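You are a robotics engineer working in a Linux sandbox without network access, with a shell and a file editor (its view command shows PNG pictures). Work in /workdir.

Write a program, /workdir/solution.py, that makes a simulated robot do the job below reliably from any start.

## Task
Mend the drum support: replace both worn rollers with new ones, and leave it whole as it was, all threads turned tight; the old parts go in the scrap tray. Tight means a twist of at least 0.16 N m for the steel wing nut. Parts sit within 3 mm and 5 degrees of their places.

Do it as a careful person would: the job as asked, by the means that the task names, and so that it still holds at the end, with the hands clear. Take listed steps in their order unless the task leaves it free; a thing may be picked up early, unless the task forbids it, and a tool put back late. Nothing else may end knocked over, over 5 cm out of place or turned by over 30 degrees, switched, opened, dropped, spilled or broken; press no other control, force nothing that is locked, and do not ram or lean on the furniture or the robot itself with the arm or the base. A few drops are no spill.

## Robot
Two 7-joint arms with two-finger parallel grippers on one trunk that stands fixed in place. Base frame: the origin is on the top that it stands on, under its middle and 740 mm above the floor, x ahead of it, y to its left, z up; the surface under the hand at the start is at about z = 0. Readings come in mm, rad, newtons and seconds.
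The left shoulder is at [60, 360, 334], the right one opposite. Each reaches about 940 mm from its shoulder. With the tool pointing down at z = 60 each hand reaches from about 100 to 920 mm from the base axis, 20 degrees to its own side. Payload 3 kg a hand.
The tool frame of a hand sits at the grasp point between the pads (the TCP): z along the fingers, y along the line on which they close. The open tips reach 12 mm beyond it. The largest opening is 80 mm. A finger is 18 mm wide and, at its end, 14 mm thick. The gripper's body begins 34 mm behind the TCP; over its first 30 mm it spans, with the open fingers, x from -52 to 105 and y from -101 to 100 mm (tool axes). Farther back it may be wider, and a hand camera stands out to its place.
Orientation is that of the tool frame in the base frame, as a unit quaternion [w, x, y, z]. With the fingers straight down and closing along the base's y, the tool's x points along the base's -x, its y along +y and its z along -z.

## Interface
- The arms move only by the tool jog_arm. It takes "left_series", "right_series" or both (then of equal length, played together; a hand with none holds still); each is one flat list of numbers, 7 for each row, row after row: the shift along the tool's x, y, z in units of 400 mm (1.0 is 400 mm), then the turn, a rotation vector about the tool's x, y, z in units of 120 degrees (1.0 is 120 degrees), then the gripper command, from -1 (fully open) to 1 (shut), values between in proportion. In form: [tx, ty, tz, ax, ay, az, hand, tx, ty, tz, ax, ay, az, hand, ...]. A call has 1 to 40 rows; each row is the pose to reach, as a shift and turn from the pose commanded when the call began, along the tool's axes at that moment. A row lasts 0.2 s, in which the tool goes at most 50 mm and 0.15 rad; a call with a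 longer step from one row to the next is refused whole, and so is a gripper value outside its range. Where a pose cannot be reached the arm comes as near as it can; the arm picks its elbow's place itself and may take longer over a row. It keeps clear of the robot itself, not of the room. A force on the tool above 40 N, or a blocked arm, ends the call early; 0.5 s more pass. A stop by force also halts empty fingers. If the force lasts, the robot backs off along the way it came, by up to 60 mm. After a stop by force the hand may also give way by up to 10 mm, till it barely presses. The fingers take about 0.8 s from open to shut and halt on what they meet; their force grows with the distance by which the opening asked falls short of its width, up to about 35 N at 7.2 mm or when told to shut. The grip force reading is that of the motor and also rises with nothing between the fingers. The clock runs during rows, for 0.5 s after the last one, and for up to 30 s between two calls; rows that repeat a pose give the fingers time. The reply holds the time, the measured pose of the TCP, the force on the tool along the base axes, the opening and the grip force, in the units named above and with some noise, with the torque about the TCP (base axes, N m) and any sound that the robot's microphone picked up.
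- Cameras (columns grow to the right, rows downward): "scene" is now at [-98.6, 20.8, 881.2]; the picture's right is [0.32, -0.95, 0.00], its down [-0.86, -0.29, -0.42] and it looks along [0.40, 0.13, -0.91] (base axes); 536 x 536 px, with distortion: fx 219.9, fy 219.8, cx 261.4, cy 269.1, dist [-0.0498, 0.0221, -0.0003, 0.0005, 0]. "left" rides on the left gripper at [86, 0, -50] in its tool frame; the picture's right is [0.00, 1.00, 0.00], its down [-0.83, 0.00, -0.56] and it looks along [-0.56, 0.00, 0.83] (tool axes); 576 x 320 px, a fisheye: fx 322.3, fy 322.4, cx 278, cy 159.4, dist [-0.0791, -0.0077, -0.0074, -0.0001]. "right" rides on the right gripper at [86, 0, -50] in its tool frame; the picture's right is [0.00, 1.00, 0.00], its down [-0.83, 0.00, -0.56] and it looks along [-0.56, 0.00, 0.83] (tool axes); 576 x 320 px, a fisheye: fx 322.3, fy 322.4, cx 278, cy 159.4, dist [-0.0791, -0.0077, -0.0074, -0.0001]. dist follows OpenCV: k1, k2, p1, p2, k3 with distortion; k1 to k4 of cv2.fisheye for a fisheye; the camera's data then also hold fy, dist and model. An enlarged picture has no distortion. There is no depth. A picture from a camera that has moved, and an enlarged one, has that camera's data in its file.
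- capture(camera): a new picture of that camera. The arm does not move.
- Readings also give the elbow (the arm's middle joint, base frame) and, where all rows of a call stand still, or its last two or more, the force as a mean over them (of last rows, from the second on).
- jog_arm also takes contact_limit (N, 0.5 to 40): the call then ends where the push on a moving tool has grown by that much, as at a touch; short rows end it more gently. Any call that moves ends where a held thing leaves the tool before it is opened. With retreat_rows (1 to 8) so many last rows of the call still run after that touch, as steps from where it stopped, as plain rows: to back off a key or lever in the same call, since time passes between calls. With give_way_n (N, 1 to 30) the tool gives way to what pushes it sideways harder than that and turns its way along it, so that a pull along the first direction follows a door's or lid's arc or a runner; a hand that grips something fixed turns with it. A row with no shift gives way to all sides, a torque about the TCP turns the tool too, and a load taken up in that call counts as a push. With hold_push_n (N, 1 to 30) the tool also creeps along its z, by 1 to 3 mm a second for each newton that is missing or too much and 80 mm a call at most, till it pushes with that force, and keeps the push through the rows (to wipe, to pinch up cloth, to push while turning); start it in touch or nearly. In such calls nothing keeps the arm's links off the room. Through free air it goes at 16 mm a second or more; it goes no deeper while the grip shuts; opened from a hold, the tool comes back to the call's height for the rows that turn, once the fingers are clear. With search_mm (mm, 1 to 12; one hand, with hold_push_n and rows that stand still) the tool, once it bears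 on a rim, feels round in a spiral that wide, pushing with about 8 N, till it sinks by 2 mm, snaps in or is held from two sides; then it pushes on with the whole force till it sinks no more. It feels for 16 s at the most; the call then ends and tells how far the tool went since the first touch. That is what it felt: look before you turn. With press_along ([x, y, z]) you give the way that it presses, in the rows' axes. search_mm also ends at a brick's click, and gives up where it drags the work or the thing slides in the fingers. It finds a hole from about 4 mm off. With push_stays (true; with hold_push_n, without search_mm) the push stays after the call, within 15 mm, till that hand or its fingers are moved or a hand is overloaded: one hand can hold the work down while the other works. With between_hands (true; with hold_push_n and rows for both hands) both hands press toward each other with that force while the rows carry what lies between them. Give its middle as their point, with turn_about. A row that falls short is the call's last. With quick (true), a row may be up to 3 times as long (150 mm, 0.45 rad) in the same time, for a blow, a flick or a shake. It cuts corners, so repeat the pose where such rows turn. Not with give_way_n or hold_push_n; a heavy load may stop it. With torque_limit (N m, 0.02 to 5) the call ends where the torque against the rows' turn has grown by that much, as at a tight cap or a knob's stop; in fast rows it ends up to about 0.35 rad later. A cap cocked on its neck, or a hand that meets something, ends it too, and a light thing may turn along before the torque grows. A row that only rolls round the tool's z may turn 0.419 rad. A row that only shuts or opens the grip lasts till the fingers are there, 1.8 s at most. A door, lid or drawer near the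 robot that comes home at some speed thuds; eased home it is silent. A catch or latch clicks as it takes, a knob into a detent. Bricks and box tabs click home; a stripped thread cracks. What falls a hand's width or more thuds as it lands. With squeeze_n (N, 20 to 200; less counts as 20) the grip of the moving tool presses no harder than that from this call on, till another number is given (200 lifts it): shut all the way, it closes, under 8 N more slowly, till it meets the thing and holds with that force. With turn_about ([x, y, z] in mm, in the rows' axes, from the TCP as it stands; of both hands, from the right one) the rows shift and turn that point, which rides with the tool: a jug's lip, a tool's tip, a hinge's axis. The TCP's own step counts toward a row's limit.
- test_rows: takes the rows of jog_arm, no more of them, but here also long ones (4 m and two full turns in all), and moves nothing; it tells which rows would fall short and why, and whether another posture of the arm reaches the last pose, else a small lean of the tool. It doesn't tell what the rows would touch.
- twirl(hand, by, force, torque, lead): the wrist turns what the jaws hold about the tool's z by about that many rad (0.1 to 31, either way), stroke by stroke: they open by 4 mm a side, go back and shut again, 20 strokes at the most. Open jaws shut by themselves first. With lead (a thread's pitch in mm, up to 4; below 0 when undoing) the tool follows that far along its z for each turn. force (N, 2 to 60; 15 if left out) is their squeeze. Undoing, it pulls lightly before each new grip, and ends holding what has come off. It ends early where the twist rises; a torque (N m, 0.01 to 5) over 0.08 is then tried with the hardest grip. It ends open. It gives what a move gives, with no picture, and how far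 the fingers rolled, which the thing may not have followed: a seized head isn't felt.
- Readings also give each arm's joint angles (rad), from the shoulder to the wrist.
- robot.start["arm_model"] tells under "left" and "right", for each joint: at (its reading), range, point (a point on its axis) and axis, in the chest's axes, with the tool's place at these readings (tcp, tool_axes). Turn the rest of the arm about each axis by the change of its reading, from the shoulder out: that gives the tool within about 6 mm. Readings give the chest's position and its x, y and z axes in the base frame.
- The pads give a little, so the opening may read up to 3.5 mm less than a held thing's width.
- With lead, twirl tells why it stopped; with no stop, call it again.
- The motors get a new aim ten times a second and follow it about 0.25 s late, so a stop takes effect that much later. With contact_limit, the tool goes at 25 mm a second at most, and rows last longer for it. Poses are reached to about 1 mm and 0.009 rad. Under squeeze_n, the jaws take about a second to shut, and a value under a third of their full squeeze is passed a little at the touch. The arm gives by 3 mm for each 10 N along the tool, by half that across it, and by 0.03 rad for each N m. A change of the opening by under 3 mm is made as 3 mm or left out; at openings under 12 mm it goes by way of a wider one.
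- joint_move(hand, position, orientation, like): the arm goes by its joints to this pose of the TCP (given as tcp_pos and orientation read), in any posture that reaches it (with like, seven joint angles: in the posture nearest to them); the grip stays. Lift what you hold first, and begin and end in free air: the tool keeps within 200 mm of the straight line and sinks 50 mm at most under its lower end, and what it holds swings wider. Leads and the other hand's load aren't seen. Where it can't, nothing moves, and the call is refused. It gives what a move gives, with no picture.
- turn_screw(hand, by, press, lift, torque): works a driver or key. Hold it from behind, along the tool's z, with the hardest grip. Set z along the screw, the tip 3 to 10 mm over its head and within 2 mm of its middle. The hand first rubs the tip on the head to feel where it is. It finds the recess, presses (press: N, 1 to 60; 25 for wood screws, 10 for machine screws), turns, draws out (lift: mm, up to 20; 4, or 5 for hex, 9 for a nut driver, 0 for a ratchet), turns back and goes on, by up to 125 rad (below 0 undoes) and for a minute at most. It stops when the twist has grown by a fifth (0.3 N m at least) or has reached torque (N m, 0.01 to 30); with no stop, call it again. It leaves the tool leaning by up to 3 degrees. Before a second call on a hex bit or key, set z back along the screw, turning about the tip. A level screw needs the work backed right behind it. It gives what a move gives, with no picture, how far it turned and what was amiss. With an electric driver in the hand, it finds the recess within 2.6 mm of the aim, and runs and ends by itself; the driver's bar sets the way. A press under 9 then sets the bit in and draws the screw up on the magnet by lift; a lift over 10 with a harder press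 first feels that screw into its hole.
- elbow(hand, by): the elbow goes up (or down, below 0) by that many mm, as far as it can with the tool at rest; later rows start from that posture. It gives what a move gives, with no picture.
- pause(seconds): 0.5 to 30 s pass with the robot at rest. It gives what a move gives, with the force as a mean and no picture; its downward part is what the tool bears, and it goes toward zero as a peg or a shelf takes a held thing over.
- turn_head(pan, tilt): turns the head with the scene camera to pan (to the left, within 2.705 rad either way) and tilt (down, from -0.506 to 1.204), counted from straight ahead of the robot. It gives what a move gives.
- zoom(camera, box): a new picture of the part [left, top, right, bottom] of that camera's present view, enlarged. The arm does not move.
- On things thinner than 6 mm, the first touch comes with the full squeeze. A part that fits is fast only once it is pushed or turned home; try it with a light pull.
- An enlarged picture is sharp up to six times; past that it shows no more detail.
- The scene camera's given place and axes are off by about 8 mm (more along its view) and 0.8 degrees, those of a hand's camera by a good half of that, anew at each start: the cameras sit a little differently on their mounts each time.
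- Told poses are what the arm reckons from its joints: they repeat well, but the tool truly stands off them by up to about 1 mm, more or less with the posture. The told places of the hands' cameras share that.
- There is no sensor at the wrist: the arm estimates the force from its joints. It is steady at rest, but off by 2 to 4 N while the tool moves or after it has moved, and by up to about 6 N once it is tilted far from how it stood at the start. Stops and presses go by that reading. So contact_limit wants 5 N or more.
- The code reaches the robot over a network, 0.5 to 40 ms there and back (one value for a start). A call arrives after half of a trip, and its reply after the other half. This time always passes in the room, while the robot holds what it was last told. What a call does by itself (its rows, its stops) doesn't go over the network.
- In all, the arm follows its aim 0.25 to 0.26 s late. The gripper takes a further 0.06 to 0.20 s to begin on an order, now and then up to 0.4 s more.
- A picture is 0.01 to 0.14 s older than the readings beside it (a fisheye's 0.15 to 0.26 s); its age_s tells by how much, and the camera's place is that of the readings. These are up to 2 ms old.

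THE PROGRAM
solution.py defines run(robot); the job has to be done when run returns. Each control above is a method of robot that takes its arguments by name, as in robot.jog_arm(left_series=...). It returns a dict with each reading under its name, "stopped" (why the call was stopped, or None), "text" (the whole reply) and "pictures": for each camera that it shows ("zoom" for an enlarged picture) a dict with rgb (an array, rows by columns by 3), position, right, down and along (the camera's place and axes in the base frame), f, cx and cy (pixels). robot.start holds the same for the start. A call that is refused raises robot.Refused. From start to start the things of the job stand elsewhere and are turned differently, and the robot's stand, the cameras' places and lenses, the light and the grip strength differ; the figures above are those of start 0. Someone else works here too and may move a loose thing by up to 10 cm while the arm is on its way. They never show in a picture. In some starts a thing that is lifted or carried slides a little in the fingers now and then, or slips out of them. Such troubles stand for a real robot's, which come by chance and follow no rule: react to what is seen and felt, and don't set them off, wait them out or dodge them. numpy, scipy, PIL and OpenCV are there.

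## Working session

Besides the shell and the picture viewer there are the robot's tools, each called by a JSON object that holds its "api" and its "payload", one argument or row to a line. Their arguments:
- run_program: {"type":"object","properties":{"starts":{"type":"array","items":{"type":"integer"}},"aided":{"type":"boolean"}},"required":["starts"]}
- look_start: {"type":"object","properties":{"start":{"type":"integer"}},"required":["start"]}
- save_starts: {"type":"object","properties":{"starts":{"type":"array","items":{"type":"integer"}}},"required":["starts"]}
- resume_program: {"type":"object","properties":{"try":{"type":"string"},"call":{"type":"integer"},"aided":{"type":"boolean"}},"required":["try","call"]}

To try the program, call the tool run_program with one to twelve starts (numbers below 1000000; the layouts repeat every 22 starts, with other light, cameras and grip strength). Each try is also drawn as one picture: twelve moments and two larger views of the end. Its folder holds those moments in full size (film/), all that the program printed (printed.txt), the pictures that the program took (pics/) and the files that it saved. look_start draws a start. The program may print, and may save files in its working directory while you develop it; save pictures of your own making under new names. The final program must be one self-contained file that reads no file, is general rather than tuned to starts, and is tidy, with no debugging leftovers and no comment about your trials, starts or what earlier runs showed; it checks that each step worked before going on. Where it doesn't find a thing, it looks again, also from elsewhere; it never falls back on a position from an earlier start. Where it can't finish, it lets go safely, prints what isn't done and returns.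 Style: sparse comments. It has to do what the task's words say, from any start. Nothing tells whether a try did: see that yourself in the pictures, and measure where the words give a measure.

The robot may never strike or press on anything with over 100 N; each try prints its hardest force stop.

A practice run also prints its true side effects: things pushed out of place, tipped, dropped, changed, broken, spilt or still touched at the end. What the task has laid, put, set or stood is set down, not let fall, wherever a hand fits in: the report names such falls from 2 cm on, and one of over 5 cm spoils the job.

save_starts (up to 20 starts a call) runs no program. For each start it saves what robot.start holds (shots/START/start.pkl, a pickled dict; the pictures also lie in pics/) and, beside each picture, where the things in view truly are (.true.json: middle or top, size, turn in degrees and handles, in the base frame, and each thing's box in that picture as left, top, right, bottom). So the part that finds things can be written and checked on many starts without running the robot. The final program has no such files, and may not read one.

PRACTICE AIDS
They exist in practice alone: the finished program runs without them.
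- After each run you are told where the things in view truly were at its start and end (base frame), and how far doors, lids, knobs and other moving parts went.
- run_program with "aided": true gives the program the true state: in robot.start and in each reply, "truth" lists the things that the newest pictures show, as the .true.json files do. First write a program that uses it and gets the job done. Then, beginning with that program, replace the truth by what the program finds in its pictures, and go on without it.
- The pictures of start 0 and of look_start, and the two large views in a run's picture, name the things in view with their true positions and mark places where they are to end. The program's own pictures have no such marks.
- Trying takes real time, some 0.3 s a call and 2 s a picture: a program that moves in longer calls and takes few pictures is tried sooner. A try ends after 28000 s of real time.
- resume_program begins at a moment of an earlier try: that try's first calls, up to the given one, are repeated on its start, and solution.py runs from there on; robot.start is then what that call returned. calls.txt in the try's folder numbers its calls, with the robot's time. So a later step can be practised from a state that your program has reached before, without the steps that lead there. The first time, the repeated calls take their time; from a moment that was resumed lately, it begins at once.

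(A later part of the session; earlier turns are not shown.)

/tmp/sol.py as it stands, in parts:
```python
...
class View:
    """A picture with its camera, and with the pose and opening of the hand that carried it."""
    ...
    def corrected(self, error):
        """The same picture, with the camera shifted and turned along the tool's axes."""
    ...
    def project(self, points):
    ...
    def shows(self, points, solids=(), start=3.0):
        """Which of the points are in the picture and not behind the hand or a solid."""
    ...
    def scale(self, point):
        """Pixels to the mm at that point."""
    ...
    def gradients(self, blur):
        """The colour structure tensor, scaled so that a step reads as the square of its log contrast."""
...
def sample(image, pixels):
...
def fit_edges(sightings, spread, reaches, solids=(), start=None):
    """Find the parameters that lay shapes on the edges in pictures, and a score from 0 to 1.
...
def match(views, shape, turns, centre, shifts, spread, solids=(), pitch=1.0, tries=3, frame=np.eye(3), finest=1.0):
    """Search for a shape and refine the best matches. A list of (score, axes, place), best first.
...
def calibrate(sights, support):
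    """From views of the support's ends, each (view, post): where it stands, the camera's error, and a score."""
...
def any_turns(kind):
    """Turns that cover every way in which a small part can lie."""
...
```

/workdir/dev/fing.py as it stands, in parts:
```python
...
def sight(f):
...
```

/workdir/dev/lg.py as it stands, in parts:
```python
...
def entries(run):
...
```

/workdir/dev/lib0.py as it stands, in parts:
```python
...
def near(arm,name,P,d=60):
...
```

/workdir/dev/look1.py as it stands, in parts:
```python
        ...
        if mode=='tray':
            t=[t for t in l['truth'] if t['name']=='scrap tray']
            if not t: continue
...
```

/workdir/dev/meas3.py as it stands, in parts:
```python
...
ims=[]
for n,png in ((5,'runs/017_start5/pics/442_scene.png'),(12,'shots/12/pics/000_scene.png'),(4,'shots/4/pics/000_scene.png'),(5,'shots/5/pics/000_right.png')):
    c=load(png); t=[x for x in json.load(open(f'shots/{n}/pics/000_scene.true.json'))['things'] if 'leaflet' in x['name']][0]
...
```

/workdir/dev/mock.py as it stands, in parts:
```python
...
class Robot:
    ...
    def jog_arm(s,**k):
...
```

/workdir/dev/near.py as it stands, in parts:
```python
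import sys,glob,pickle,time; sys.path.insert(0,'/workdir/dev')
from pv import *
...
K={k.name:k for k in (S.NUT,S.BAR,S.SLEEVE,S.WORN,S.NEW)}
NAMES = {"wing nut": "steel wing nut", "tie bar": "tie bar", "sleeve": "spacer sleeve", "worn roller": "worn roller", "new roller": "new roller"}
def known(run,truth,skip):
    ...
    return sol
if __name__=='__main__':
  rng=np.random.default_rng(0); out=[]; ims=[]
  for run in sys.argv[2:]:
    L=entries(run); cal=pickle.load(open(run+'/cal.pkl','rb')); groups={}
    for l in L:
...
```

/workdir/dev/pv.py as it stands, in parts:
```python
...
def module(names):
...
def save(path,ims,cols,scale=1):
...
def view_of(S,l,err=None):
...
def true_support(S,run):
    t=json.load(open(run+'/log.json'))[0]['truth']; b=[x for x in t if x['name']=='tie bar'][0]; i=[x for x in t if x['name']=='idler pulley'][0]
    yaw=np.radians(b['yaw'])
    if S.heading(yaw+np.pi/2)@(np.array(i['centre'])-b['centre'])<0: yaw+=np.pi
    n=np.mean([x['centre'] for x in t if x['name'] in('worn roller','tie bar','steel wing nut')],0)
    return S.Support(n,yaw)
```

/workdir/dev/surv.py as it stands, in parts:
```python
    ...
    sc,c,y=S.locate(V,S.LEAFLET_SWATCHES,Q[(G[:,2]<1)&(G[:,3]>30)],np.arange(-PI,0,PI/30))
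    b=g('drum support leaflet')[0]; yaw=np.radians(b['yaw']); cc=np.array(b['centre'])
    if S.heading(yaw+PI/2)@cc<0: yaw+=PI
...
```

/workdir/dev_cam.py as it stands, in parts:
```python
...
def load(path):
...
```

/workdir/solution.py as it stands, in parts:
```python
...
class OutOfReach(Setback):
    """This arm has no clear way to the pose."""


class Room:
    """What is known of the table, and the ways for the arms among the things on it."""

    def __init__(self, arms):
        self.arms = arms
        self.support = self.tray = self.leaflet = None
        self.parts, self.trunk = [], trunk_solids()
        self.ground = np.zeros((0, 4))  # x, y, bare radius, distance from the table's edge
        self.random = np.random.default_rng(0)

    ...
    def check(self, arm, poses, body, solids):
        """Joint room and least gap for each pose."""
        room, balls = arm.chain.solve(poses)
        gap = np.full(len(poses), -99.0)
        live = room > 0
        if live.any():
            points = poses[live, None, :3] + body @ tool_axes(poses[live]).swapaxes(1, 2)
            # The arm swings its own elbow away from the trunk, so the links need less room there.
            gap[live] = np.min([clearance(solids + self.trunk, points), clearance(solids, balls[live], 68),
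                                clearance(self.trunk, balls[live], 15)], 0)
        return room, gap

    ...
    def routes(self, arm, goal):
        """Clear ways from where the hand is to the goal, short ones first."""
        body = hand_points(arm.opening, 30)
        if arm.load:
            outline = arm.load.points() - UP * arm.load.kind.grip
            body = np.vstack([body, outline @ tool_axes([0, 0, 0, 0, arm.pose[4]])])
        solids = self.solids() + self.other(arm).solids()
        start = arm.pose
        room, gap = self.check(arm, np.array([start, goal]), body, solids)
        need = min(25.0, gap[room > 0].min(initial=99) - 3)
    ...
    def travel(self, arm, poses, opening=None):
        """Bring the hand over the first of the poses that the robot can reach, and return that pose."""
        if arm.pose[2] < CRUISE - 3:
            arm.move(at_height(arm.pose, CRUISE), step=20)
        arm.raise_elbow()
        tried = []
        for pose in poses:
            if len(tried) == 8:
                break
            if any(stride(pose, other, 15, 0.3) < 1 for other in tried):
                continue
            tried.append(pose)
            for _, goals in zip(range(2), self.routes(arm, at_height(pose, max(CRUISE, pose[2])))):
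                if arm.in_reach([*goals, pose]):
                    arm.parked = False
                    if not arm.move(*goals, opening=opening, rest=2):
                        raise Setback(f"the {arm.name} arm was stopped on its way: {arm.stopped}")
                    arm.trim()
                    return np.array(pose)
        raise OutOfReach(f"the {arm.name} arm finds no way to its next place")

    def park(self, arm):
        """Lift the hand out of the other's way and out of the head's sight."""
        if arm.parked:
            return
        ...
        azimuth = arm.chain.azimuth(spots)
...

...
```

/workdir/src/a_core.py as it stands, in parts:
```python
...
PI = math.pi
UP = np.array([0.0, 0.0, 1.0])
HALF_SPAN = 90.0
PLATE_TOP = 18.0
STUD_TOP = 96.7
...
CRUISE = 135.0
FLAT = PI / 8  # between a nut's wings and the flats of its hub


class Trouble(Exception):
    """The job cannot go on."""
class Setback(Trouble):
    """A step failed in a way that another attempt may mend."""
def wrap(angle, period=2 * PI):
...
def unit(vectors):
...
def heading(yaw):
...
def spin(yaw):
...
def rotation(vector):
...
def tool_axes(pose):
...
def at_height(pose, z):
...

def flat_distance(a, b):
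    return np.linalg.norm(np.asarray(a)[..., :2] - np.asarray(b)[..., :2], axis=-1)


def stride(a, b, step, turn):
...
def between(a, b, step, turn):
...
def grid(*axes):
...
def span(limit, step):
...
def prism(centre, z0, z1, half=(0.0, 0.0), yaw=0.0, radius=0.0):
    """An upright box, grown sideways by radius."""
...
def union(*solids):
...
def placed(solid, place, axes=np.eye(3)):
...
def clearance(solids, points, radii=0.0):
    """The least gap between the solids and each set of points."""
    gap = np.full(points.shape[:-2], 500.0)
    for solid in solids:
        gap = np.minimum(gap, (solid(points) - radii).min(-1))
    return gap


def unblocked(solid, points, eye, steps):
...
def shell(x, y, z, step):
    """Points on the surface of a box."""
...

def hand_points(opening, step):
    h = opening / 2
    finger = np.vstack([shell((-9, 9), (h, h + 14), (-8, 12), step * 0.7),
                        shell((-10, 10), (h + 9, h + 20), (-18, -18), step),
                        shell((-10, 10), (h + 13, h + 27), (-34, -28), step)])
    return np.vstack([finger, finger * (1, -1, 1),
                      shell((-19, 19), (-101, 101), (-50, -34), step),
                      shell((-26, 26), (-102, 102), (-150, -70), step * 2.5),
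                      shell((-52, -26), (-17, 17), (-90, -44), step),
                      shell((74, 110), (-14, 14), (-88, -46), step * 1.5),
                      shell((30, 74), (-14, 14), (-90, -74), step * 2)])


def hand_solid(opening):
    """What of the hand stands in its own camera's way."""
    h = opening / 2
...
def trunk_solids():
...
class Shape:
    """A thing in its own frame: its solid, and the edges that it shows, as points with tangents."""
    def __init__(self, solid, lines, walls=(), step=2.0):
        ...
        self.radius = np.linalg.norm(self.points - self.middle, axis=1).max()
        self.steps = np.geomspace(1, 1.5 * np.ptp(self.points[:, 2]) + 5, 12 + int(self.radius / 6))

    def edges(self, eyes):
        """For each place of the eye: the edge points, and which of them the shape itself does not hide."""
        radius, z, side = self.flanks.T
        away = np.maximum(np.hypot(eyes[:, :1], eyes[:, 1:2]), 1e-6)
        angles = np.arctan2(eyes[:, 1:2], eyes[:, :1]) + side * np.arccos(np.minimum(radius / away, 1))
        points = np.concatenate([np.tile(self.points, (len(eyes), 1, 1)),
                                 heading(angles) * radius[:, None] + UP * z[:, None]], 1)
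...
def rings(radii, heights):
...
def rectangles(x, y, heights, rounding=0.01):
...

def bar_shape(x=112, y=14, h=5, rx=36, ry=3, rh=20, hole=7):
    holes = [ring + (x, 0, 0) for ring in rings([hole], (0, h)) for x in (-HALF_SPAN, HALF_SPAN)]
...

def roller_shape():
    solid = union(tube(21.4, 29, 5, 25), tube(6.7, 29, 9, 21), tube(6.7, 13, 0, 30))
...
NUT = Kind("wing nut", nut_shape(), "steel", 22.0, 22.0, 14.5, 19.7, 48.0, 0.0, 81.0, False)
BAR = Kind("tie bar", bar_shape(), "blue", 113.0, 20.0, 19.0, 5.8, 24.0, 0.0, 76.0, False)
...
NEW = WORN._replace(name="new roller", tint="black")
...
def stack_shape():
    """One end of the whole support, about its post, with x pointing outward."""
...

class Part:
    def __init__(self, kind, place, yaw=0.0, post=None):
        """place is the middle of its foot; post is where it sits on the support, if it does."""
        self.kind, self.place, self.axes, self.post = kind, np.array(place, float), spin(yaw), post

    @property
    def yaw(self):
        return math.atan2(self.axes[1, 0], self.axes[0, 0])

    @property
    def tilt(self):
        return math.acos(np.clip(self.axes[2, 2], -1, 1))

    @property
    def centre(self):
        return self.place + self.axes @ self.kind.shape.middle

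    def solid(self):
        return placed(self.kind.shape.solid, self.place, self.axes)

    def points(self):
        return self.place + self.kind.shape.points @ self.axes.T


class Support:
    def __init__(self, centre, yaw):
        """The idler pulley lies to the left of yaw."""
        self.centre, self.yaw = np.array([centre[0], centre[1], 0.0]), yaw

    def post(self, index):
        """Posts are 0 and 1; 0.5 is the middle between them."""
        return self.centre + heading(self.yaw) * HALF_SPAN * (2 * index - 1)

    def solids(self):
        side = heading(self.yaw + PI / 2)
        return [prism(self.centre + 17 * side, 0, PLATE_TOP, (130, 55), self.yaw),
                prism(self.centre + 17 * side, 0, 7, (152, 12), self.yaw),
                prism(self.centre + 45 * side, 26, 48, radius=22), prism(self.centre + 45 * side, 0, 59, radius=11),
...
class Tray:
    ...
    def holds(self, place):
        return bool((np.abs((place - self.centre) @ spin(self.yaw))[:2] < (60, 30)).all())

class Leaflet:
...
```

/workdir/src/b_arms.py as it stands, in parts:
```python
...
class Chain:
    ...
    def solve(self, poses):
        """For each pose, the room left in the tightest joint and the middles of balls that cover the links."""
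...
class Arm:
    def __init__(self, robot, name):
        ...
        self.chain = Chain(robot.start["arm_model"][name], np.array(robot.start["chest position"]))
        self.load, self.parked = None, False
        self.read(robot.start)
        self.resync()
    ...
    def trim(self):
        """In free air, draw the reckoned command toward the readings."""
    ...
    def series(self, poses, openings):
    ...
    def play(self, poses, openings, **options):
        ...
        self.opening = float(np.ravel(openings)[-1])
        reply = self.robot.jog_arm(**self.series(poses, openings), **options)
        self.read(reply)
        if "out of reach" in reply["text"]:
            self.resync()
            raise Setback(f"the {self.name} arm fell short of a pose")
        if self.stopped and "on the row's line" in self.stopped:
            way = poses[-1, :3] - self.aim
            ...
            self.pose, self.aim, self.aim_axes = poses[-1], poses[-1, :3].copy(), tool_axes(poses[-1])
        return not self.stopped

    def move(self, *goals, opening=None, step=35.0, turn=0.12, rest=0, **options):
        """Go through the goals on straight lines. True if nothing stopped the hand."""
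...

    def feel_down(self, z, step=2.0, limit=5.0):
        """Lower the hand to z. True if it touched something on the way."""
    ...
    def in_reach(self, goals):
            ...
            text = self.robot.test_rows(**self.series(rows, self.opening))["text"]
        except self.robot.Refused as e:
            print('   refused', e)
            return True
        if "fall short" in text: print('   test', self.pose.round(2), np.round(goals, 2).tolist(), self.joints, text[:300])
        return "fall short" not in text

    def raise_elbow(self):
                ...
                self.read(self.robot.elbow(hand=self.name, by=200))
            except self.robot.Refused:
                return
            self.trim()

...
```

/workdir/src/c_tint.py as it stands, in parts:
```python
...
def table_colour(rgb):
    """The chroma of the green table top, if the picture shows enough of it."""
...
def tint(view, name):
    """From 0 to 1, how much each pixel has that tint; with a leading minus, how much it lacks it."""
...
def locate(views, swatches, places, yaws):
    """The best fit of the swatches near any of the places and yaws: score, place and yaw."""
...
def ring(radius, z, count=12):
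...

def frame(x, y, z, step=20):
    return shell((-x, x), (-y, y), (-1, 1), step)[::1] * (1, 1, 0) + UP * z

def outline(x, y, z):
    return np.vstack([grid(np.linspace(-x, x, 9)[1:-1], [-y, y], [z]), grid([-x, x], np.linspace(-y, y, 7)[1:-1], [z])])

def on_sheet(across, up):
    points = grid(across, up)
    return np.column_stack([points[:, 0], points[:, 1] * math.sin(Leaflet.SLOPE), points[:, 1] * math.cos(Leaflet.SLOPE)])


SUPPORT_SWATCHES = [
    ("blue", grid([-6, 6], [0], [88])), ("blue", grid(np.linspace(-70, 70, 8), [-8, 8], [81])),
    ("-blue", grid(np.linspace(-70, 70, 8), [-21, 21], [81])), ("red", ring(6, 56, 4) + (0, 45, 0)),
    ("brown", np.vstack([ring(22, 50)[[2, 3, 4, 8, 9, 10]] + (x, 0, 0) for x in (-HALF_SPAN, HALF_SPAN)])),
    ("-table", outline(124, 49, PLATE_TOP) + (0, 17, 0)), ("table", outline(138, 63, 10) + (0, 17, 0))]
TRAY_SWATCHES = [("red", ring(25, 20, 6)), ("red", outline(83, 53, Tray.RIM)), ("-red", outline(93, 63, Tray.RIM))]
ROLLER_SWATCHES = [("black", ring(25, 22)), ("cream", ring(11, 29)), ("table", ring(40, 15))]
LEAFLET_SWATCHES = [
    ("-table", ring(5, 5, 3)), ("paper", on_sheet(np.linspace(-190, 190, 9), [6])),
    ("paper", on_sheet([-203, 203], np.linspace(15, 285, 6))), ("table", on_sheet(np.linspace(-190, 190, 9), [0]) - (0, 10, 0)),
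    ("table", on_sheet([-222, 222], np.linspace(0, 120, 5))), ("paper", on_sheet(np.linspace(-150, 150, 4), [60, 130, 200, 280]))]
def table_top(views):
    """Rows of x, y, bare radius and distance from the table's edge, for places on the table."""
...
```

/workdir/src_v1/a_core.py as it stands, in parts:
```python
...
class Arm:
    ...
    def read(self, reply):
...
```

View /tmp/m1.png

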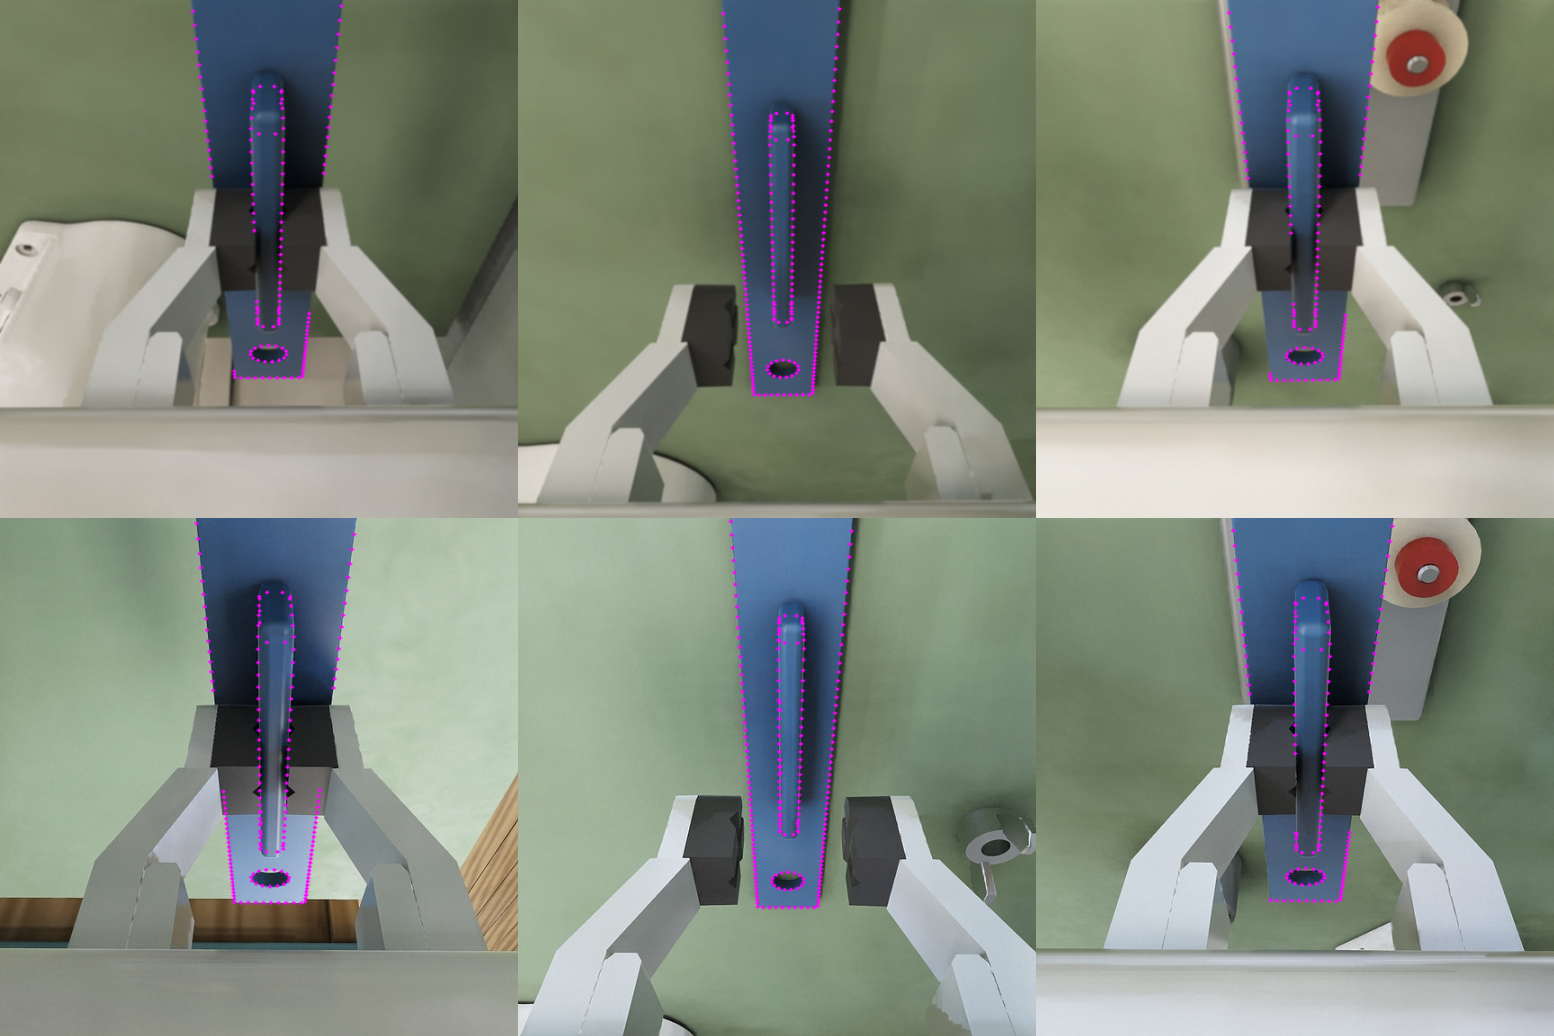

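```bash
cd /workdir && python - <<'E'
p='src/a_core.py'; s=open(p).read()
a=s.index('def bar_shape'); b=s.index('def roller_shape')
s=s[:a]+'''def bar_shape():
    holes = [ring + (x, 0, 0) for ring in rings([7], (0, 5)) for x in (-HALF_SPAN, HALF_SPAN)]
    rib = [np.array([(-38.5, y, 5), (-38.5, y, 20), (38.5, y, 20), (38.5, y, 5)]) for y in (-3, 3)]
    solid = union(prism((0, 0), 0, 5, (112, 14)), prism((0, 0), 0, 20, (38.5, 3)))
    return Shape(solid, rectangles(112, 14, (0, 5)) + rectangles(38.5, 3, [5]) + holes + rib, step=3)


'''+s[b:]
open(p,'w').write(s)
p='src/c_tint.py'; s=open(p).read()
a=s.index('def frame('); b=s.index('def outline')
s=s[:a]+s[b:]
s+='''

def evidence(view, kind, known):
    """Where the picture has the tint of that kind, leaving out the known things, each given by its points."""
    image = tint(view, kind.tint).copy()
    if kind.tint == "steel":
        xx, xy, yy = np.moveaxis(cv2.GaussianBlur(view.gradients(0.7), (0, 0), 4), -1, 0)
        corners = np.sqrt(np.maximum((xx + yy) / 2 - np.hypot((xx - yy) / 2, xy), 0))
        image *= corners / (corners + 0.05)
    for points in known:
        if ((points - view.position) @ view.axes[:, 2]).min() > 20:
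            hull = cv2.convexHull(view.project(points).clip(-2000, 2000).round().astype(np.int32))
            cv2.fillConvexPoly(image, hull, 0)
            cv2.polylines(image, [hull], True, 0, 4)
    return image


def suspects(views, kind, places, known, solids):
    """Of the places, those where the views show something of that kind's tint; likeliest first."""
    probes = np.vstack([np.eye(3), -np.eye(3), np.zeros(3)]) * (4, 4, 3) * (2.5 if kind.lean else 1)
    votes = np.array([sample(evidence(view, kind, known), view.project(places[:, None] + probes)).mean(1) for view in views])
    total, found = votes.sum(0), []
    while len(found) < 60 and total.max() > 0.1:
        i = total.argmax()
        total[np.linalg.norm(places - places[i], axis=1) < 14] = 0
        seen = np.array([view.shows(places[i, None], solids, start=14)[0] for view in views])
        found.append((np.sqrt(votes[seen, i]).sum() / (seen.sum() + 0.7), i))
    return [(score, places[i]) for score, i in sorted(found, reverse=True) if score > 0.15]
'''
open(p,'w').write(s)
E
cat > dev/sus.py <<'E'
import sys; sys.path.insert(0,'/workdir/dev')
from near import *
S=module(['a_core','c_view','c_tint'])
import near; near.S=S; K={k.name:k for k in (S.NUT,S.BAR,S.SLEEVE,S.WORN,S.NEW)}; near.K=K
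for run in sys.argv[1:]:
    L=entries(run); cal=pickle.load(open(run+'/cal.pkl','rb')); groups=[]; sup=true_support(S,run)
    T0=json.load(open(run+'/log.json'))[0]['truth']
    v0=S.View(load(run+'/pics/000_scene.png')); v0.table=S.table_colour(v0.rgb); ground=S.table_top([v0])
    for a,l in zip([{}]+L,L):
        if l['tag']=='wide':
            if a['tag']!='wide' or a['part']!=l['part']: groups.append([[],None])
            groups[-1][0].append(l)
        if l['tag']=='near' and groups[-1][1] is None: groups[-1][1]=l
    for G,n in groups:
        if n is None: continue
        k=K[n['part'][0]]; c=np.array(n['part'][1])+(0,0,10)
        truth={(t['name'],*t['centre']):t for l in G for t in l['truth'] if 'centre' in t}
        t=min([t for t in truth.values() if t['name']==NAMES[k.name]],key=lambda t:np.linalg.norm(t['centre']-c))
        b=[x for x in T0 if x['name']=='drum support leaflet'][0]; yaw=np.radians(b['yaw']); cc=np.array(b['centre'])
        if S.heading(yaw+np.pi/2)@cc<0: yaw+=np.pi
        leaf=S.Leaflet(cc-S.heading(yaw+np.pi/2)*96.5,yaw)
        sol=known(run,truth,t)+S.trunk_solids()+[leaf.solid()]; views=[view_of(S,l,cal[l['arm']]) for l in G]; t0=time.time()
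        for v in views: v.table=S.table_colour(v.rgb)
        kn=[S.Part(k,np.array(x['centre'])-k.shape.middle,np.radians(x['yaw'])).points() for x in truth.values() if x is not t and x['name']==t['name']]
        P=(ground[:,None,:3]*(1,1,0)+S.grid([0,5.3,10.7],[0,5.3,10.7],[22 if k.lean else 10])).reshape(-1,3)
        P=np.vstack([P,sup.centre+S.grid(S.span(140,5),S.span(65,5)+17,np.arange(28,110,8))@S.spin(sup.yaw).T])
        P=P[S.clearance(sol[:4]+sol[6:],P[:,None])>3]
        r=S.suspects(views,k,P,kn,sol)
        d=[np.linalg.norm(p-t['centre']) for s,p in r]; hit=[i for i,x in enumerate(d) if x<(100 if k.name=='tie bar' else 26 if k.lean else 14)]
        print(run[5:],k.name,t['tilt'],((t['centre']-sup.centre)@S.spin(sup.yaw)).round(),'rank',hit[:1],[(round(r[i][0],2),round(d[i])) for i in hit[:1]],[round(s,2) for s,p in r[:5]],round(time.time()-t0,1),end=' ')
        if hit and k.name!='tie bar':
            p=r[hit[0]][1]; V=[v for v in views if v.shows(p[None],sol,start=14)[0]]; t0=time.time()
            m=S.match(V,k.shape,S.any_turns(k),p,S.grid(*[S.span(24,4) if k.lean else S.span(12,3)]*3),[5,5,5,.3,.3,.3],sol,pitch=2 if k.lean else 1.5,tries=5,finest=1.5)
            sc,R,pl=m[0]; print('| n',len(V),round(np.degrees(np.arccos(R[2,2]))),(pl+R@k.shape.middle-t['centre']).round(),round(sc,2),round(time.time()-t0,1),end='')
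            miss=[i for i,x in enumerate(d) if x>45][:2]
            for i in miss:
                p=r[i][1]; V=[v for v in views if v.shows(p[None],sol,start=14)[0]]
                m=S.match(V,k.shape,S.any_turns(k),p,S.grid(*[S.span(24,4) if k.lean else S.span(12,3)]*3),[5,5,5,.3,.3,.3],sol,pitch=2 if k.lean else 1.5,tries=5,finest=1.5)
                print(' false',len(V),round(m[0][0],2),end='')
        print()
E
export OMP_NUM_THREADS=1 OPENBLAS_NUM_THREADS=1; python dev/sus.py runs/020_start{3,6} > /tmp/o1.txt 2>&1 & sleep 1; python dev/sus.py runs/020_start{7,21} > /tmp/o2.txt 2>&1; wait; cat /tmp/o1.txt /tmp/o2.txt
```

```text
020_start3 wing nut 90 [-252.   45.   10.] rank [1] [(np.float64(0.67), 4)] [np.float64(0.67), np.float64(0.67), np.float64(0.64), np.float64(0.61), np.float64(0.6)] 0.5 | n 3 90 [ 2.  0. -0.] 0.3 3.4 false 3 0.24 false 2 0.27
020_start3 wing nut 0 [107. -10.  92.] rank [0] [(np.float64(0.74), 10)] [np.float64(0.74), np.float64(0.65), np.float64(0.64), np.float64(0.64), np.float64(0.63)] 0.5 | n 3 0 [ 1.  0. -1.] 0.43 3.5 false 2 0.29 false 2 0.25
020_start3 tie bar 0 [-21.  92.  10.] rank [0] [(np.float64(0.81), 68)] [np.float64(0.81), np.float64(0.81), np.float64(0.81), np.float64(0.81), np.float64(0.81)] 0.6 
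020_start3 sleeve 0 [-180.  -64.    9.] rank [0] [(np.float64(0.81), 6)] [np.float64(0.81), np.float64(0.78), np.float64(0.49), np.float64(0.27), np.float64(0.25)] 0.2 | n 3 1 [ 2. -0. -1.] 0.54 0.4 false 3 0.2 false 3 0.15
020_start3 sleeve 90 [265. -24.  10.] rank [0] [(np.float64(0.74), 8)] [np.float64(0.74), np.float64(0.74), np.float64(0.55), np.float64(0.36), np.float64(0.31)] 0.3 | n 2 88 [-0. -2. -2.] 0.35 0.4 false 2 0.37 false 2 0.32
020_start6 wing nut 90 [-293.  -39.   10.] rank [] [] [np.float64(0.66), np.float64(0.63), np.float64(0.6), np.float64(0.6), np.float64(0.59)] 0.5 
020_start6 wing nut 0 [57. -7. 92.] rank [0] [(np.float64(0.68), 7)] [np.float64(0.68), np.float64(0.67), np.float64(0.66), np.float64(0.65), np.float64(0.62)] 0.5 | n 3 1 [ 0.  1. -0.] 0.48 3.6 false 3 0.25 false 3 0.27
020_start6 tie bar 29 [ 3. 23. 71.] rank [1] [(np.float64(0.81), 72)] [np.float64(0.81), np.float64(0.81), np.float64(0.81), np.float64(0.81), np.float64(0.81)] 0.5 
020_start6 sleeve 90 [  5. -96.  10.] rank [0] [(np.float64(0.75), 11)] [np.float64(0.75), np.float64(0.72), np.float64(0.57), np.float64(0.35), np.float64(0.26)] 0.3 | n 3 92 [ 0.  1. -2.] 0.43 0.4 false 1 0.4 false 3 0.24
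020_start6 sleeve 90 [72. 35. 28.] rank [0] [(np.float64(0.81), 4)] [np.float64(0.81), np.float64(0.68), np.float64(0.64), np.float64(0.59), np.float64(0.3)] 0.5 | n 3 86 [ 0.  1. -2.] 0.41 0.5 false 3 0.26 false 3 0.2
020_start6 worn roller 90 [-169.   27.   29.] rank [0] [(np.float64(0.81), 14)] [np.float64(0.81), np.float64(0.77), np.float64(0.75), np.float64(0.74), np.float64(0.74)] 0.4 | n 3 90 [ 0.  2. -0.] 0.52 1.0 false 2 0.38 false 2 0.39
020_start6 worn roller 0 [91. -1. 43.] rank [5] [(np.float64(0.68), 20)] [np.float64(0.74), np.float64(0.74), np.float64(0.72), np.float64(0.68), np.float64(0.68)] 0.4 | n 2 1 [ 0.  1. -1.] 0.4 0.6 false 2 0.26 false 2 0.26
020_start6 new roller 0 [  2. -24.  33.] rank [0] [(np.float64(0.68), 25)] [np.float64(0.68), np.float64(0.67), np.float64(0.67), np.float64(0.66), np.float64(0.64)] 0.4 | n 3 0 [ 1.  2. -2.] 0.68 1.1 false 1 0.23 false 1 0.26
020_start7 wing nut 0 [-148.   83.   11.] rank [0] [(np.float64(0.69), 8)] [np.float64(0.69), np.float64(0.67), np.float64(0.64), np.float64(0.63), np.float64(0.62)] 0.5 | n 3 2 [ 1.  1. -2.] 0.36 3.0 false 3 0.22 false 2 0.32
020_start7 wing nut 90 [32. 24. 28.] rank [0] [(np.float64(0.66), 12)] [np.float64(0.66), np.float64(0.65), np.float64(0.65), np.float64(0.64), np.float64(0.64)] 0.5 | n 3 89 [ 1.  2. -1.] 0.4 3.3 false 2 0.23 false 3 0.24
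020_start7 tie bar 0 [-159. -116.   10.] rank [0] [(np.float64(0.81), 38)] [np.float64(0.81), np.float64(0.81), np.float64(0.81), np.float64(0.81), np.float64(0.81)] 0.5 
020_start7 sleeve 90 [-181.    7.   10.] rank [0] [(np.float64(0.8), 5)] [np.float64(0.8), np.float64(0.6), np.float64(0.38), np.float64(0.36), np.float64(0.35)] 0.3 | n 3 88 [ 1.  0. -1.] 0.37 0.5 false 1 0.36 false 1 0.33
020_start7 sleeve 0 [ 75. 106.   9.] rank [0] [(np.float64(0.79), 6)] [np.float64(0.79), np.float64(0.69), np.float64(0.42), np.float64(0.4), np.float64(0.39)] 0.4 | n 3 2 [ 1.  1. -1.] 0.49 0.4 false 1 0.36 false 1 0.35
020_start7 worn roller 90 [-184.  106.   29.] rank [0] [(np.float64(0.77), 17)] [np.float64(0.77), np.float64(0.76), np.float64(0.74), np.float64(0.74), np.float64(0.74)] 0.4 | n 3 90 [ 2. -0. -1.] 0.4 1.2 false 2 0.22 false 2 0.25
020_start7 worn roller 0 [154. -67.  15.] rank [0] [(np.float64(0.81), 20)] [np.float64(0.81), np.float64(0.81), np.float64(0.81), np.float64(0.81), np.float64(0.81)] 0.4 | n 3 0 [ 2.  0. -1.] 0.54 1.1 false 3 0.52 false 2 0.41
020_start7 new roller 0 [-66.  50.  33.] rank [15] [(np.float64(0.63), 26)] [np.float64(0.74), np.float64(0.74), np.float64(0.74), np.float64(0.72), np.float64(0.71)] 0.4 | n 3 0 [ 1.  0. -1.] 0.56 1.1 false 2 0.19 false 2 0.17
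020_start21 wing nut 0 [-175.   -8.   11.] rank [0] [(np.float64(0.7), 8)] [np.float64(0.7), np.float64(0.66), np.float64(0.63), np.float64(0.62), np.float64(0.62)] 0.6 | n 3 4 [ 0.  0. -1.] 0.29 3.5 false 3 0.18 false 3 0.19
020_start21 wing nut 127 [228. -25.   8.] rank [0] [(np.float64(0.7), 3)] [np.float64(0.7), np.float64(0.68), np.float64(0.66), np.float64(0.63), np.float64(0.62)] 0.6 | n 3 126 [2. 0. 0.] 0.3 3.7 false 3 0.2 false 2 0.34
020_start21 tie bar 126 [44. 38. 26.] rank [0] [(np.float64(0.81), 33)] [np.float64(0.81), np.float64(0.81), np.float64(0.81), np.float64(0.81), np.float64(0.81)] 0.5 
020_start21 sleeve 180 [ 34. -85.   9.] rank [0] [(np.float64(0.81), 6)] [np.float64(0.81), np.float64(0.74), np.float64(0.42), np.float64(0.34), np.float64(0.31)] 0.4 | n 3 2 [ 0.  1. -0.] 0.36 0.4 false 2 0.26 false 3 0.24
020_start21 worn roller 155 [-188.   -2.   21.] rank [0] [(np.float64(0.81), 19)] [np.float64(0.81), np.float64(0.79), np.float64(0.77), np.float64(0.75), np.float64(0.74)] 0.5 | n 3 25 [ 1.  1. -1.] 0.42 1.1 false 2 0.26 false 2 0.27
020_start21 worn roller 0 [209.  -4.  15.] rank [0] [(np.float64(0.81), 18)] [np.float64(0.81), np.float64(0.81), np.float64(0.81), np.float64(0.81), np.float64(0.81)] 0.4 | n 3 0 [ 2. -0. -1.] 0.44 1.1 false 2 0.22 false 2 0.21
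020_start21 new roller 180 [-60. -82. -14.] rank [] [] [np.float64(0.53), np.float64(0.46), np.float64(0.4), np.float64(0.39), np.float64(0.37)] 0.4 
020_start21 new roller 0 [285.  40.  15.] rank [] [] [np.float64(0.64), np.float64(0.64), np.float64(0.63), np.float64(0.62), np.float64(0.61)] 0.3 
```

```bash
cd /workdir && cat > dev/sus2.py <<'E'
exec(open('/workdir/dev/sus.py').read().split("        d=[np.linalg")[0]+'''
        if (run[-2:],k.name,t['tilt']) in (('t6','wing nut',90),('21','wing nut',127),('t7','wing nut',90)) or (run[-2:]=='21' and k.name=='new roller' and t['tilt']==0):
            for v in views:
                im=v.rgb.copy()
                for i,(s,p) in enumerate(r[:8]):
                    u=v.project(p).astype(int); cv2.circle(im,tuple(u),7,(255,0,255),1); cv2.putText(im,str(i),tuple(u+8),0,.45,(255,0,255),1)
                cv2.circle(im,tuple(v.project(np.array(t['centre'])).astype(int)),22,(255,255,0),1)
                IM.append(im)
save('/tmp/m1.png',IM,3,.95)
''',{'IM':[],'__name__':'x'})
E
python dev/sus2.py runs/020_start{6,7,21}
```

```text
(no output)
```

View /tmp/m1.png

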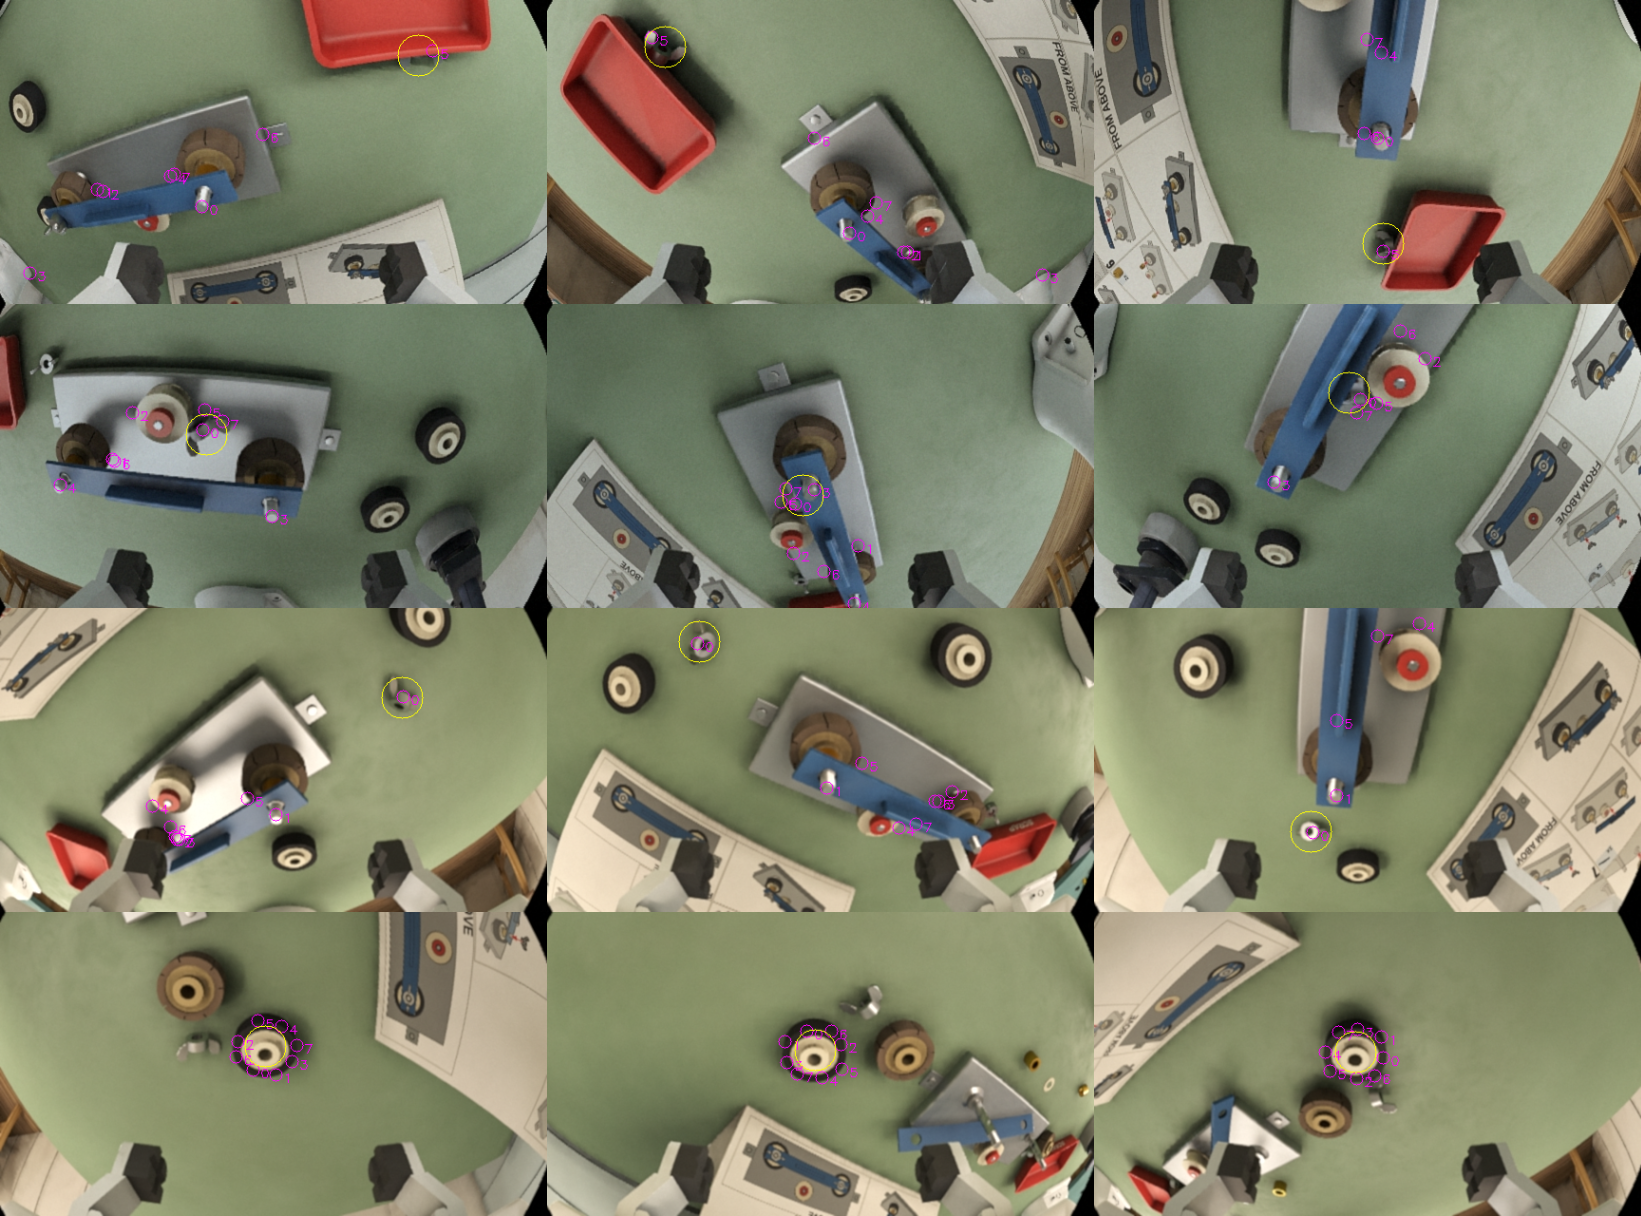

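```bash
cd /workdir && python - <<'E'
p='src/a_core.py'; s=open(p).read()
def rep(a,b):
    global s
    assert s.count(a)==1,(s.count(a),a)
    s=s.replace(a,b)
rep('''FLAT = PI / 8  # between a nut's wings and the flats of its hub
''','''FLAT = PI / 8  # between a nut's wings and the flats of its hub
LEANS = (-0.35, 0.8)  # as far as the hand can lean just above the table
''')
rep('''def flat_distance(a, b):''','''def hover(pose):
    """Where the hand waits before it goes down to the pose."""
    z = np.asarray(pose)[..., 2]
    return at_height(pose, np.where(z < CRUISE, np.maximum(CRUISE, z + 38), z))


def flat_distance(a, b):''')
rep('''    """The least gap between the solids and each set of points."""
    gap = np.full(points.shape[:-2], 500.0)
    for solid in solids:
        gap = np.minimum(gap, (solid(points) - radii).min(-1))
    return gap
''','''    """The least gap between the solids and each set of points, up to 100 mm."""
    gap = np.full(points.shape[:-2], 100.0)
    if points.size:
        low, high = points.reshape(-1, 3).min(0), points.reshape(-1, 3).max(0)
        for solid in solids:
            if solid((low + high) / 2) < np.linalg.norm(high - low) / 2 + radii + 100:
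                gap = np.minimum(gap, solid(points).min(-1) - radii)
    return gap
''')
rep('''def hand_points(opening, step):
    h = opening / 2
    finger = np.vstack([shell((-9, 9), (h, h + 14), (-8, 12), step * 0.7),
                        shell((-10, 10), (h + 9, h + 20), (-18, -18), step),
                        shell((-10, 10), (h + 13, h + 27), (-34, -28), step)])
    return np.vstack([finger, finger * (1, -1, 1),
                      shell((-19, 19), (-101, 101), (-50, -34), step),
                      shell((-26, 26), (-102, 102), (-150, -70), step * 2.5),
                      shell((-52, -26), (-17, 17), (-90, -44), step),
                      shell((74, 110), (-14, 14), (-88, -46), step * 1.5),
                      shell((30, 74), (-14, 14), (-90, -74), step * 2)])
''','''def hand_points(opening, step):
    """Points on the hand, in the tool's frame, for one opening or for each of several."""
    finger = np.vstack([shell((-9, 9), (0, 14), (-8, 12), step * 0.7),
                        shell((-10, 10), (9, 20), (-18, -18), step),
                        shell((-10, 10), (13, 27), (-34, -28), step)])
    points = np.vstack([finger, finger * (1, -1, 1),
                        shell((-19, 19), (-101, 101), (-50, -34), step),
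                        shell((-26, 26), (-102, 102), (-150, -70), step * 2.5),
                        shell((-52, -26), (-17, 17), (-90, -44), step),
                        shell((74, 110), (-14, 14), (-88, -46), step * 1.5),
                        shell((30, 74), (-14, 14), (-90, -74), step * 2)])
    travel = np.zeros_like(points)
    travel[:2 * len(finger), 1] = np.repeat([0.5, -0.5], len(finger))
    return points + np.multiply.outer(opening, travel)
''')
rep('''        self.steps = np.geomspace(1, 1.5 * np.ptp(self.points[:, 2]) + 5, 12 + int(self.radius / 6))
''','''        self.steps = np.geomspace(1, 1.5 * np.ptp(self.points[:, 2]) + 5, 12 + int(self.radius / 6))

    def core(self):
        """Points inside the outer half of the solid."""
        points = np.random.default_rng(0).uniform(self.points.min(0), self.points.max(0), (1500, 3))
        points = points[self.solid(points) < -1]
        return points[np.argsort(-np.hypot(points[:, 0], points[:, 1]))[:len(points) // 2]][::3]
''')
a=s.index('class Part:'); b=s.index('class Support:')
s=s[:a]+'''class Part:
    def __init__(self, kind, place, yaw=0.0, post=None):
        """place is the middle of its foot; post is where it sits on the support, if it does."""
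        self.kind, self.post, self.lost = kind, post, False
        self.stand(place, yaw)

    def stand(self, place, yaw):
        self.place, self.axes = np.array(place, float), spin(yaw)

    def lay(self, place, axes):
        """Take that pose, or the one that looks the same and is nearer to upright and to the old yaw."""
        if self.kind.round and axes[2, 2] < 0:
            place, axes = place + axes[:, 2] * self.kind.height, axes * (1, -1, -1)
        if axes[:, 0] @ self.axes[:, 0] < 0:
            axes = axes * (-1, -1, 1)
        self.place, self.axes = np.array(place, float), axes

    @property
    def yaw(self):
        return math.atan2(self.axes[1, 0], self.axes[0, 0])

    @property
    def standing(self):
        return self.axes[2, 2] > math.cos(0.04 if self.kind is BAR else 0.12)

    @property
    def centre(self):
        return self.place + self.axes @ self.kind.shape.middle

    def solid(self):
        return placed(self.kind.shape.solid, self.place, self.axes)

    def points(self):
        return self.place + self.kind.shape.points @ self.axes.T


'''+s[b:]
rep('''        return bool((np.abs((place - self.centre) @ spin(self.yaw))[:2] < (60, 30)).all())''',
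'''        return bool((np.abs((place - self.centre) @ spin(self.yaw)) < (70, 40, self.RIM)).all())''')
rep('''    def solid(self):
        back = heading(self.yaw + PI / 2)
''','''    def points(self):
        sheet = on_sheet(np.linspace(-215, 215, 12), np.linspace(0, 300, 8))
        return self.foot + np.vstack([sheet, grid([-210, 210], [self.DEPTH], [0])]) @ spin(self.yaw).T

    def solid(self):
        back = heading(self.yaw + PI / 2)
''')
s+='''

def on_sheet(across, up):
    """Points of the leaflet's sheet, in the leaflet's frame."""
    return grid(across, up) @ [(1, 0, 0), (0, math.sin(Leaflet.SLOPE), math.cos(Leaflet.SLOPE))]
'''
open(p,'w').write(s)

p='src/c_tint.py'; s=open(p).read()
a=s.index('def on_sheet'); b=s.index('SUPPORT_SWATCHES')
s=s[:a]+s[b:]
a=s.index('def suspects')
s=s[:a]+'''def tinted(views, kind, axes, place, solids):
    """The share of a part in that pose that shows the tint of its kind."""
    points = place + kind.shape.core() @ axes.T
    values = np.concatenate([sample(tint(view, kind.tint), view.project(points))[view.shows(points, solids)] for view in views])
    return values.sum() / (len(values) + 1)


def suspects(views, kind, places, known, solids):
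    """Of the places, those where the views show something of that kind's tint; likeliest first."""
    size = 2.5 if kind.lean else 1.0
    probes = np.vstack([np.eye(3), -np.eye(3), np.zeros(3)]) * (4, 4, 3) * size
    votes = np.array([sample(evidence(view, kind, known), view.project(places[:, None] + probes)).mean(1) for view in views])
    total, found = votes.sum(0), []
    while len(found) < 60 and total.max() > 0.1:
        i = total.argmax()
        total[np.linalg.norm(places - places[i], axis=1) < 14 * size] = 0
        seen = np.array([view.shows(places[i, None], solids, start=14)[0] for view in views])
        found.append((np.sqrt(votes[seen, i]).sum() / (seen.sum() + 0.7) + 0.1 * (places[i, 2] < 24), i))
    return [(score, places[i]) for score, i in sorted(found, reverse=True) if score > 0.3]


def lie_of_bar(views, start, known):
    """The middle, yaw and pitch of the line near start along which the views show the tie bar's blue."""
    images = [cv2.GaussianBlur(evidence(view, BAR, known), (0, 0), 5 * view.scale(start)) - 0.3 for view in views]
    random = np.random.default_rng(0)
    best, spread = np.array([*start, 0, 0]), np.array([60, 60, 25, 2, 0.3])
    for _ in range(14):
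        guesses = best + spread * random.normal(size=(4000, 5))
        along = heading(guesses[:, 3]) * np.cos(guesses[:, 4:]) + UP * np.sin(guesses[:, 4:])
        points = guesses[:, None, :3] + along[:, None] * np.linspace(-108, 108, 19)[:, None]
        scores = sum(sample(image, view.project(points)) for view, image in zip(views, images)).sum(1)
        guesses = guesses[np.argsort(np.maximum(-points[..., 2].min(1), 0) - scores)[:40]]
        best, misses = guesses[0], guesses - guesses[0]
        misses[:, 3] = wrap(misses[:, 3], PI)
        spread = 1.3 * np.sqrt((misses ** 2).mean(0))
    return best[:3], best[3], best[4]
'''
open(p,'w').write(s)

p='src/b_arms.py'; s=open(p).read()
rep('''        self.load, self.parked = None, False
''','''        self.load, self.load_place, self.load_axes = None, np.zeros(3), np.eye(3)
        self.support, self.parked = None, False  # the support is where this arm's own camera found it
''')
rep('''        reply = self.robot.jog_arm(**self.series(poses, openings), **options)
        self.read(reply)
''','''        try:
            reply = self.robot.jog_arm(**self.series(poses, openings), **options)
        except self.robot.Refused as refusal:
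            raise Setback(f"the {self.name} arm refused a move: {refusal}") from None
        self.read(reply)
''')
rep('''        return not self.stopped

    def move(''','''        if self.load and self.opening == 0 and self.width < 2.5:
            part, self.load = self.load, None
            part.place, part.post, part.lost = self.tcp * (1, 1, 0), None, True
            raise Setback(f"the {part.kind.name} slipped out of the {self.name} hand")
        return not self.stopped

    def move(''')
rep('''    def feel_down(''','''    def attach(self, part):
        self.load = part
        self.load_place, self.load_axes = (part.place - self.aim) @ self.aim_axes, self.aim_axes.T @ part.axes

    def carried(self, pose):
        """The place and axes of the load with the hand at that pose."""
        axes = tool_axes(pose)
        return pose[:3] + axes @ self.load_place, axes @ self.load_axes

    def load_points(self):
        """In the tool's frame."""
        return self.load_place + self.load.kind.shape.points @ self.load_axes.T

    def feel_down(''')
rep('''        except self.robot.Refused as e:
            print('   refused', e)
            return True
        if "fall short" in text: print('   test', self.pose.round(2), np.round(goals, 2).tolist(), self.joints, text[:300])
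''','''        except self.robot.Refused:
            return True
''')
open(p,'w').write(s)
E
cat > src/b_plan.py <<'E'


# ---------------------------------------------------------------- planning

class OutOfReach(Setback):
    """This arm has no clear way to the pose."""


class Room:
    """What is known of the table, and the ways for the arms among the things on it."""

    def __init__(self, arms):
        self.arms = arms
        self.support = self.tray = self.leaflet = None
        self.parts, self.trunk = [], trunk_solids()
        self.ground = np.zeros((0, 4))  # x, y, bare radius, distance from the table's edge
        self.random = np.random.default_rng(0)

    def other(self, arm):
        return self.arms[1 - self.arms.index(arm)]

    def mounted(self):
        return [part for part in self.parts if part.post is not None]

    def resting(self, ignore=()):
        """The parts that are at a known place."""
        return [part for part in self.parts if not (part.lost or part in ignore or part in [arm.load for arm in self.arms])]

    def solids(self, ignore=()):
        things = [*self.resting(ignore), self.tray, self.leaflet]
        return self.support.solids() + [thing.solid() for thing in things if thing and thing not in ignore]

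    def check(self, arm, poses, body, solids):
        """Joint room and least gap for each pose."""
        room, balls = arm.chain.solve(poses)
        gap = np.full(len(poses), -99.0)
        live = room > 0
        if live.any():
            points = poses[live, None, :3] + (body[live] if body.ndim == 3 else body) @ tool_axes(poses[live]).swapaxes(1, 2)
            # The arm swings its own elbow away from the trunk, so the links need less room there.
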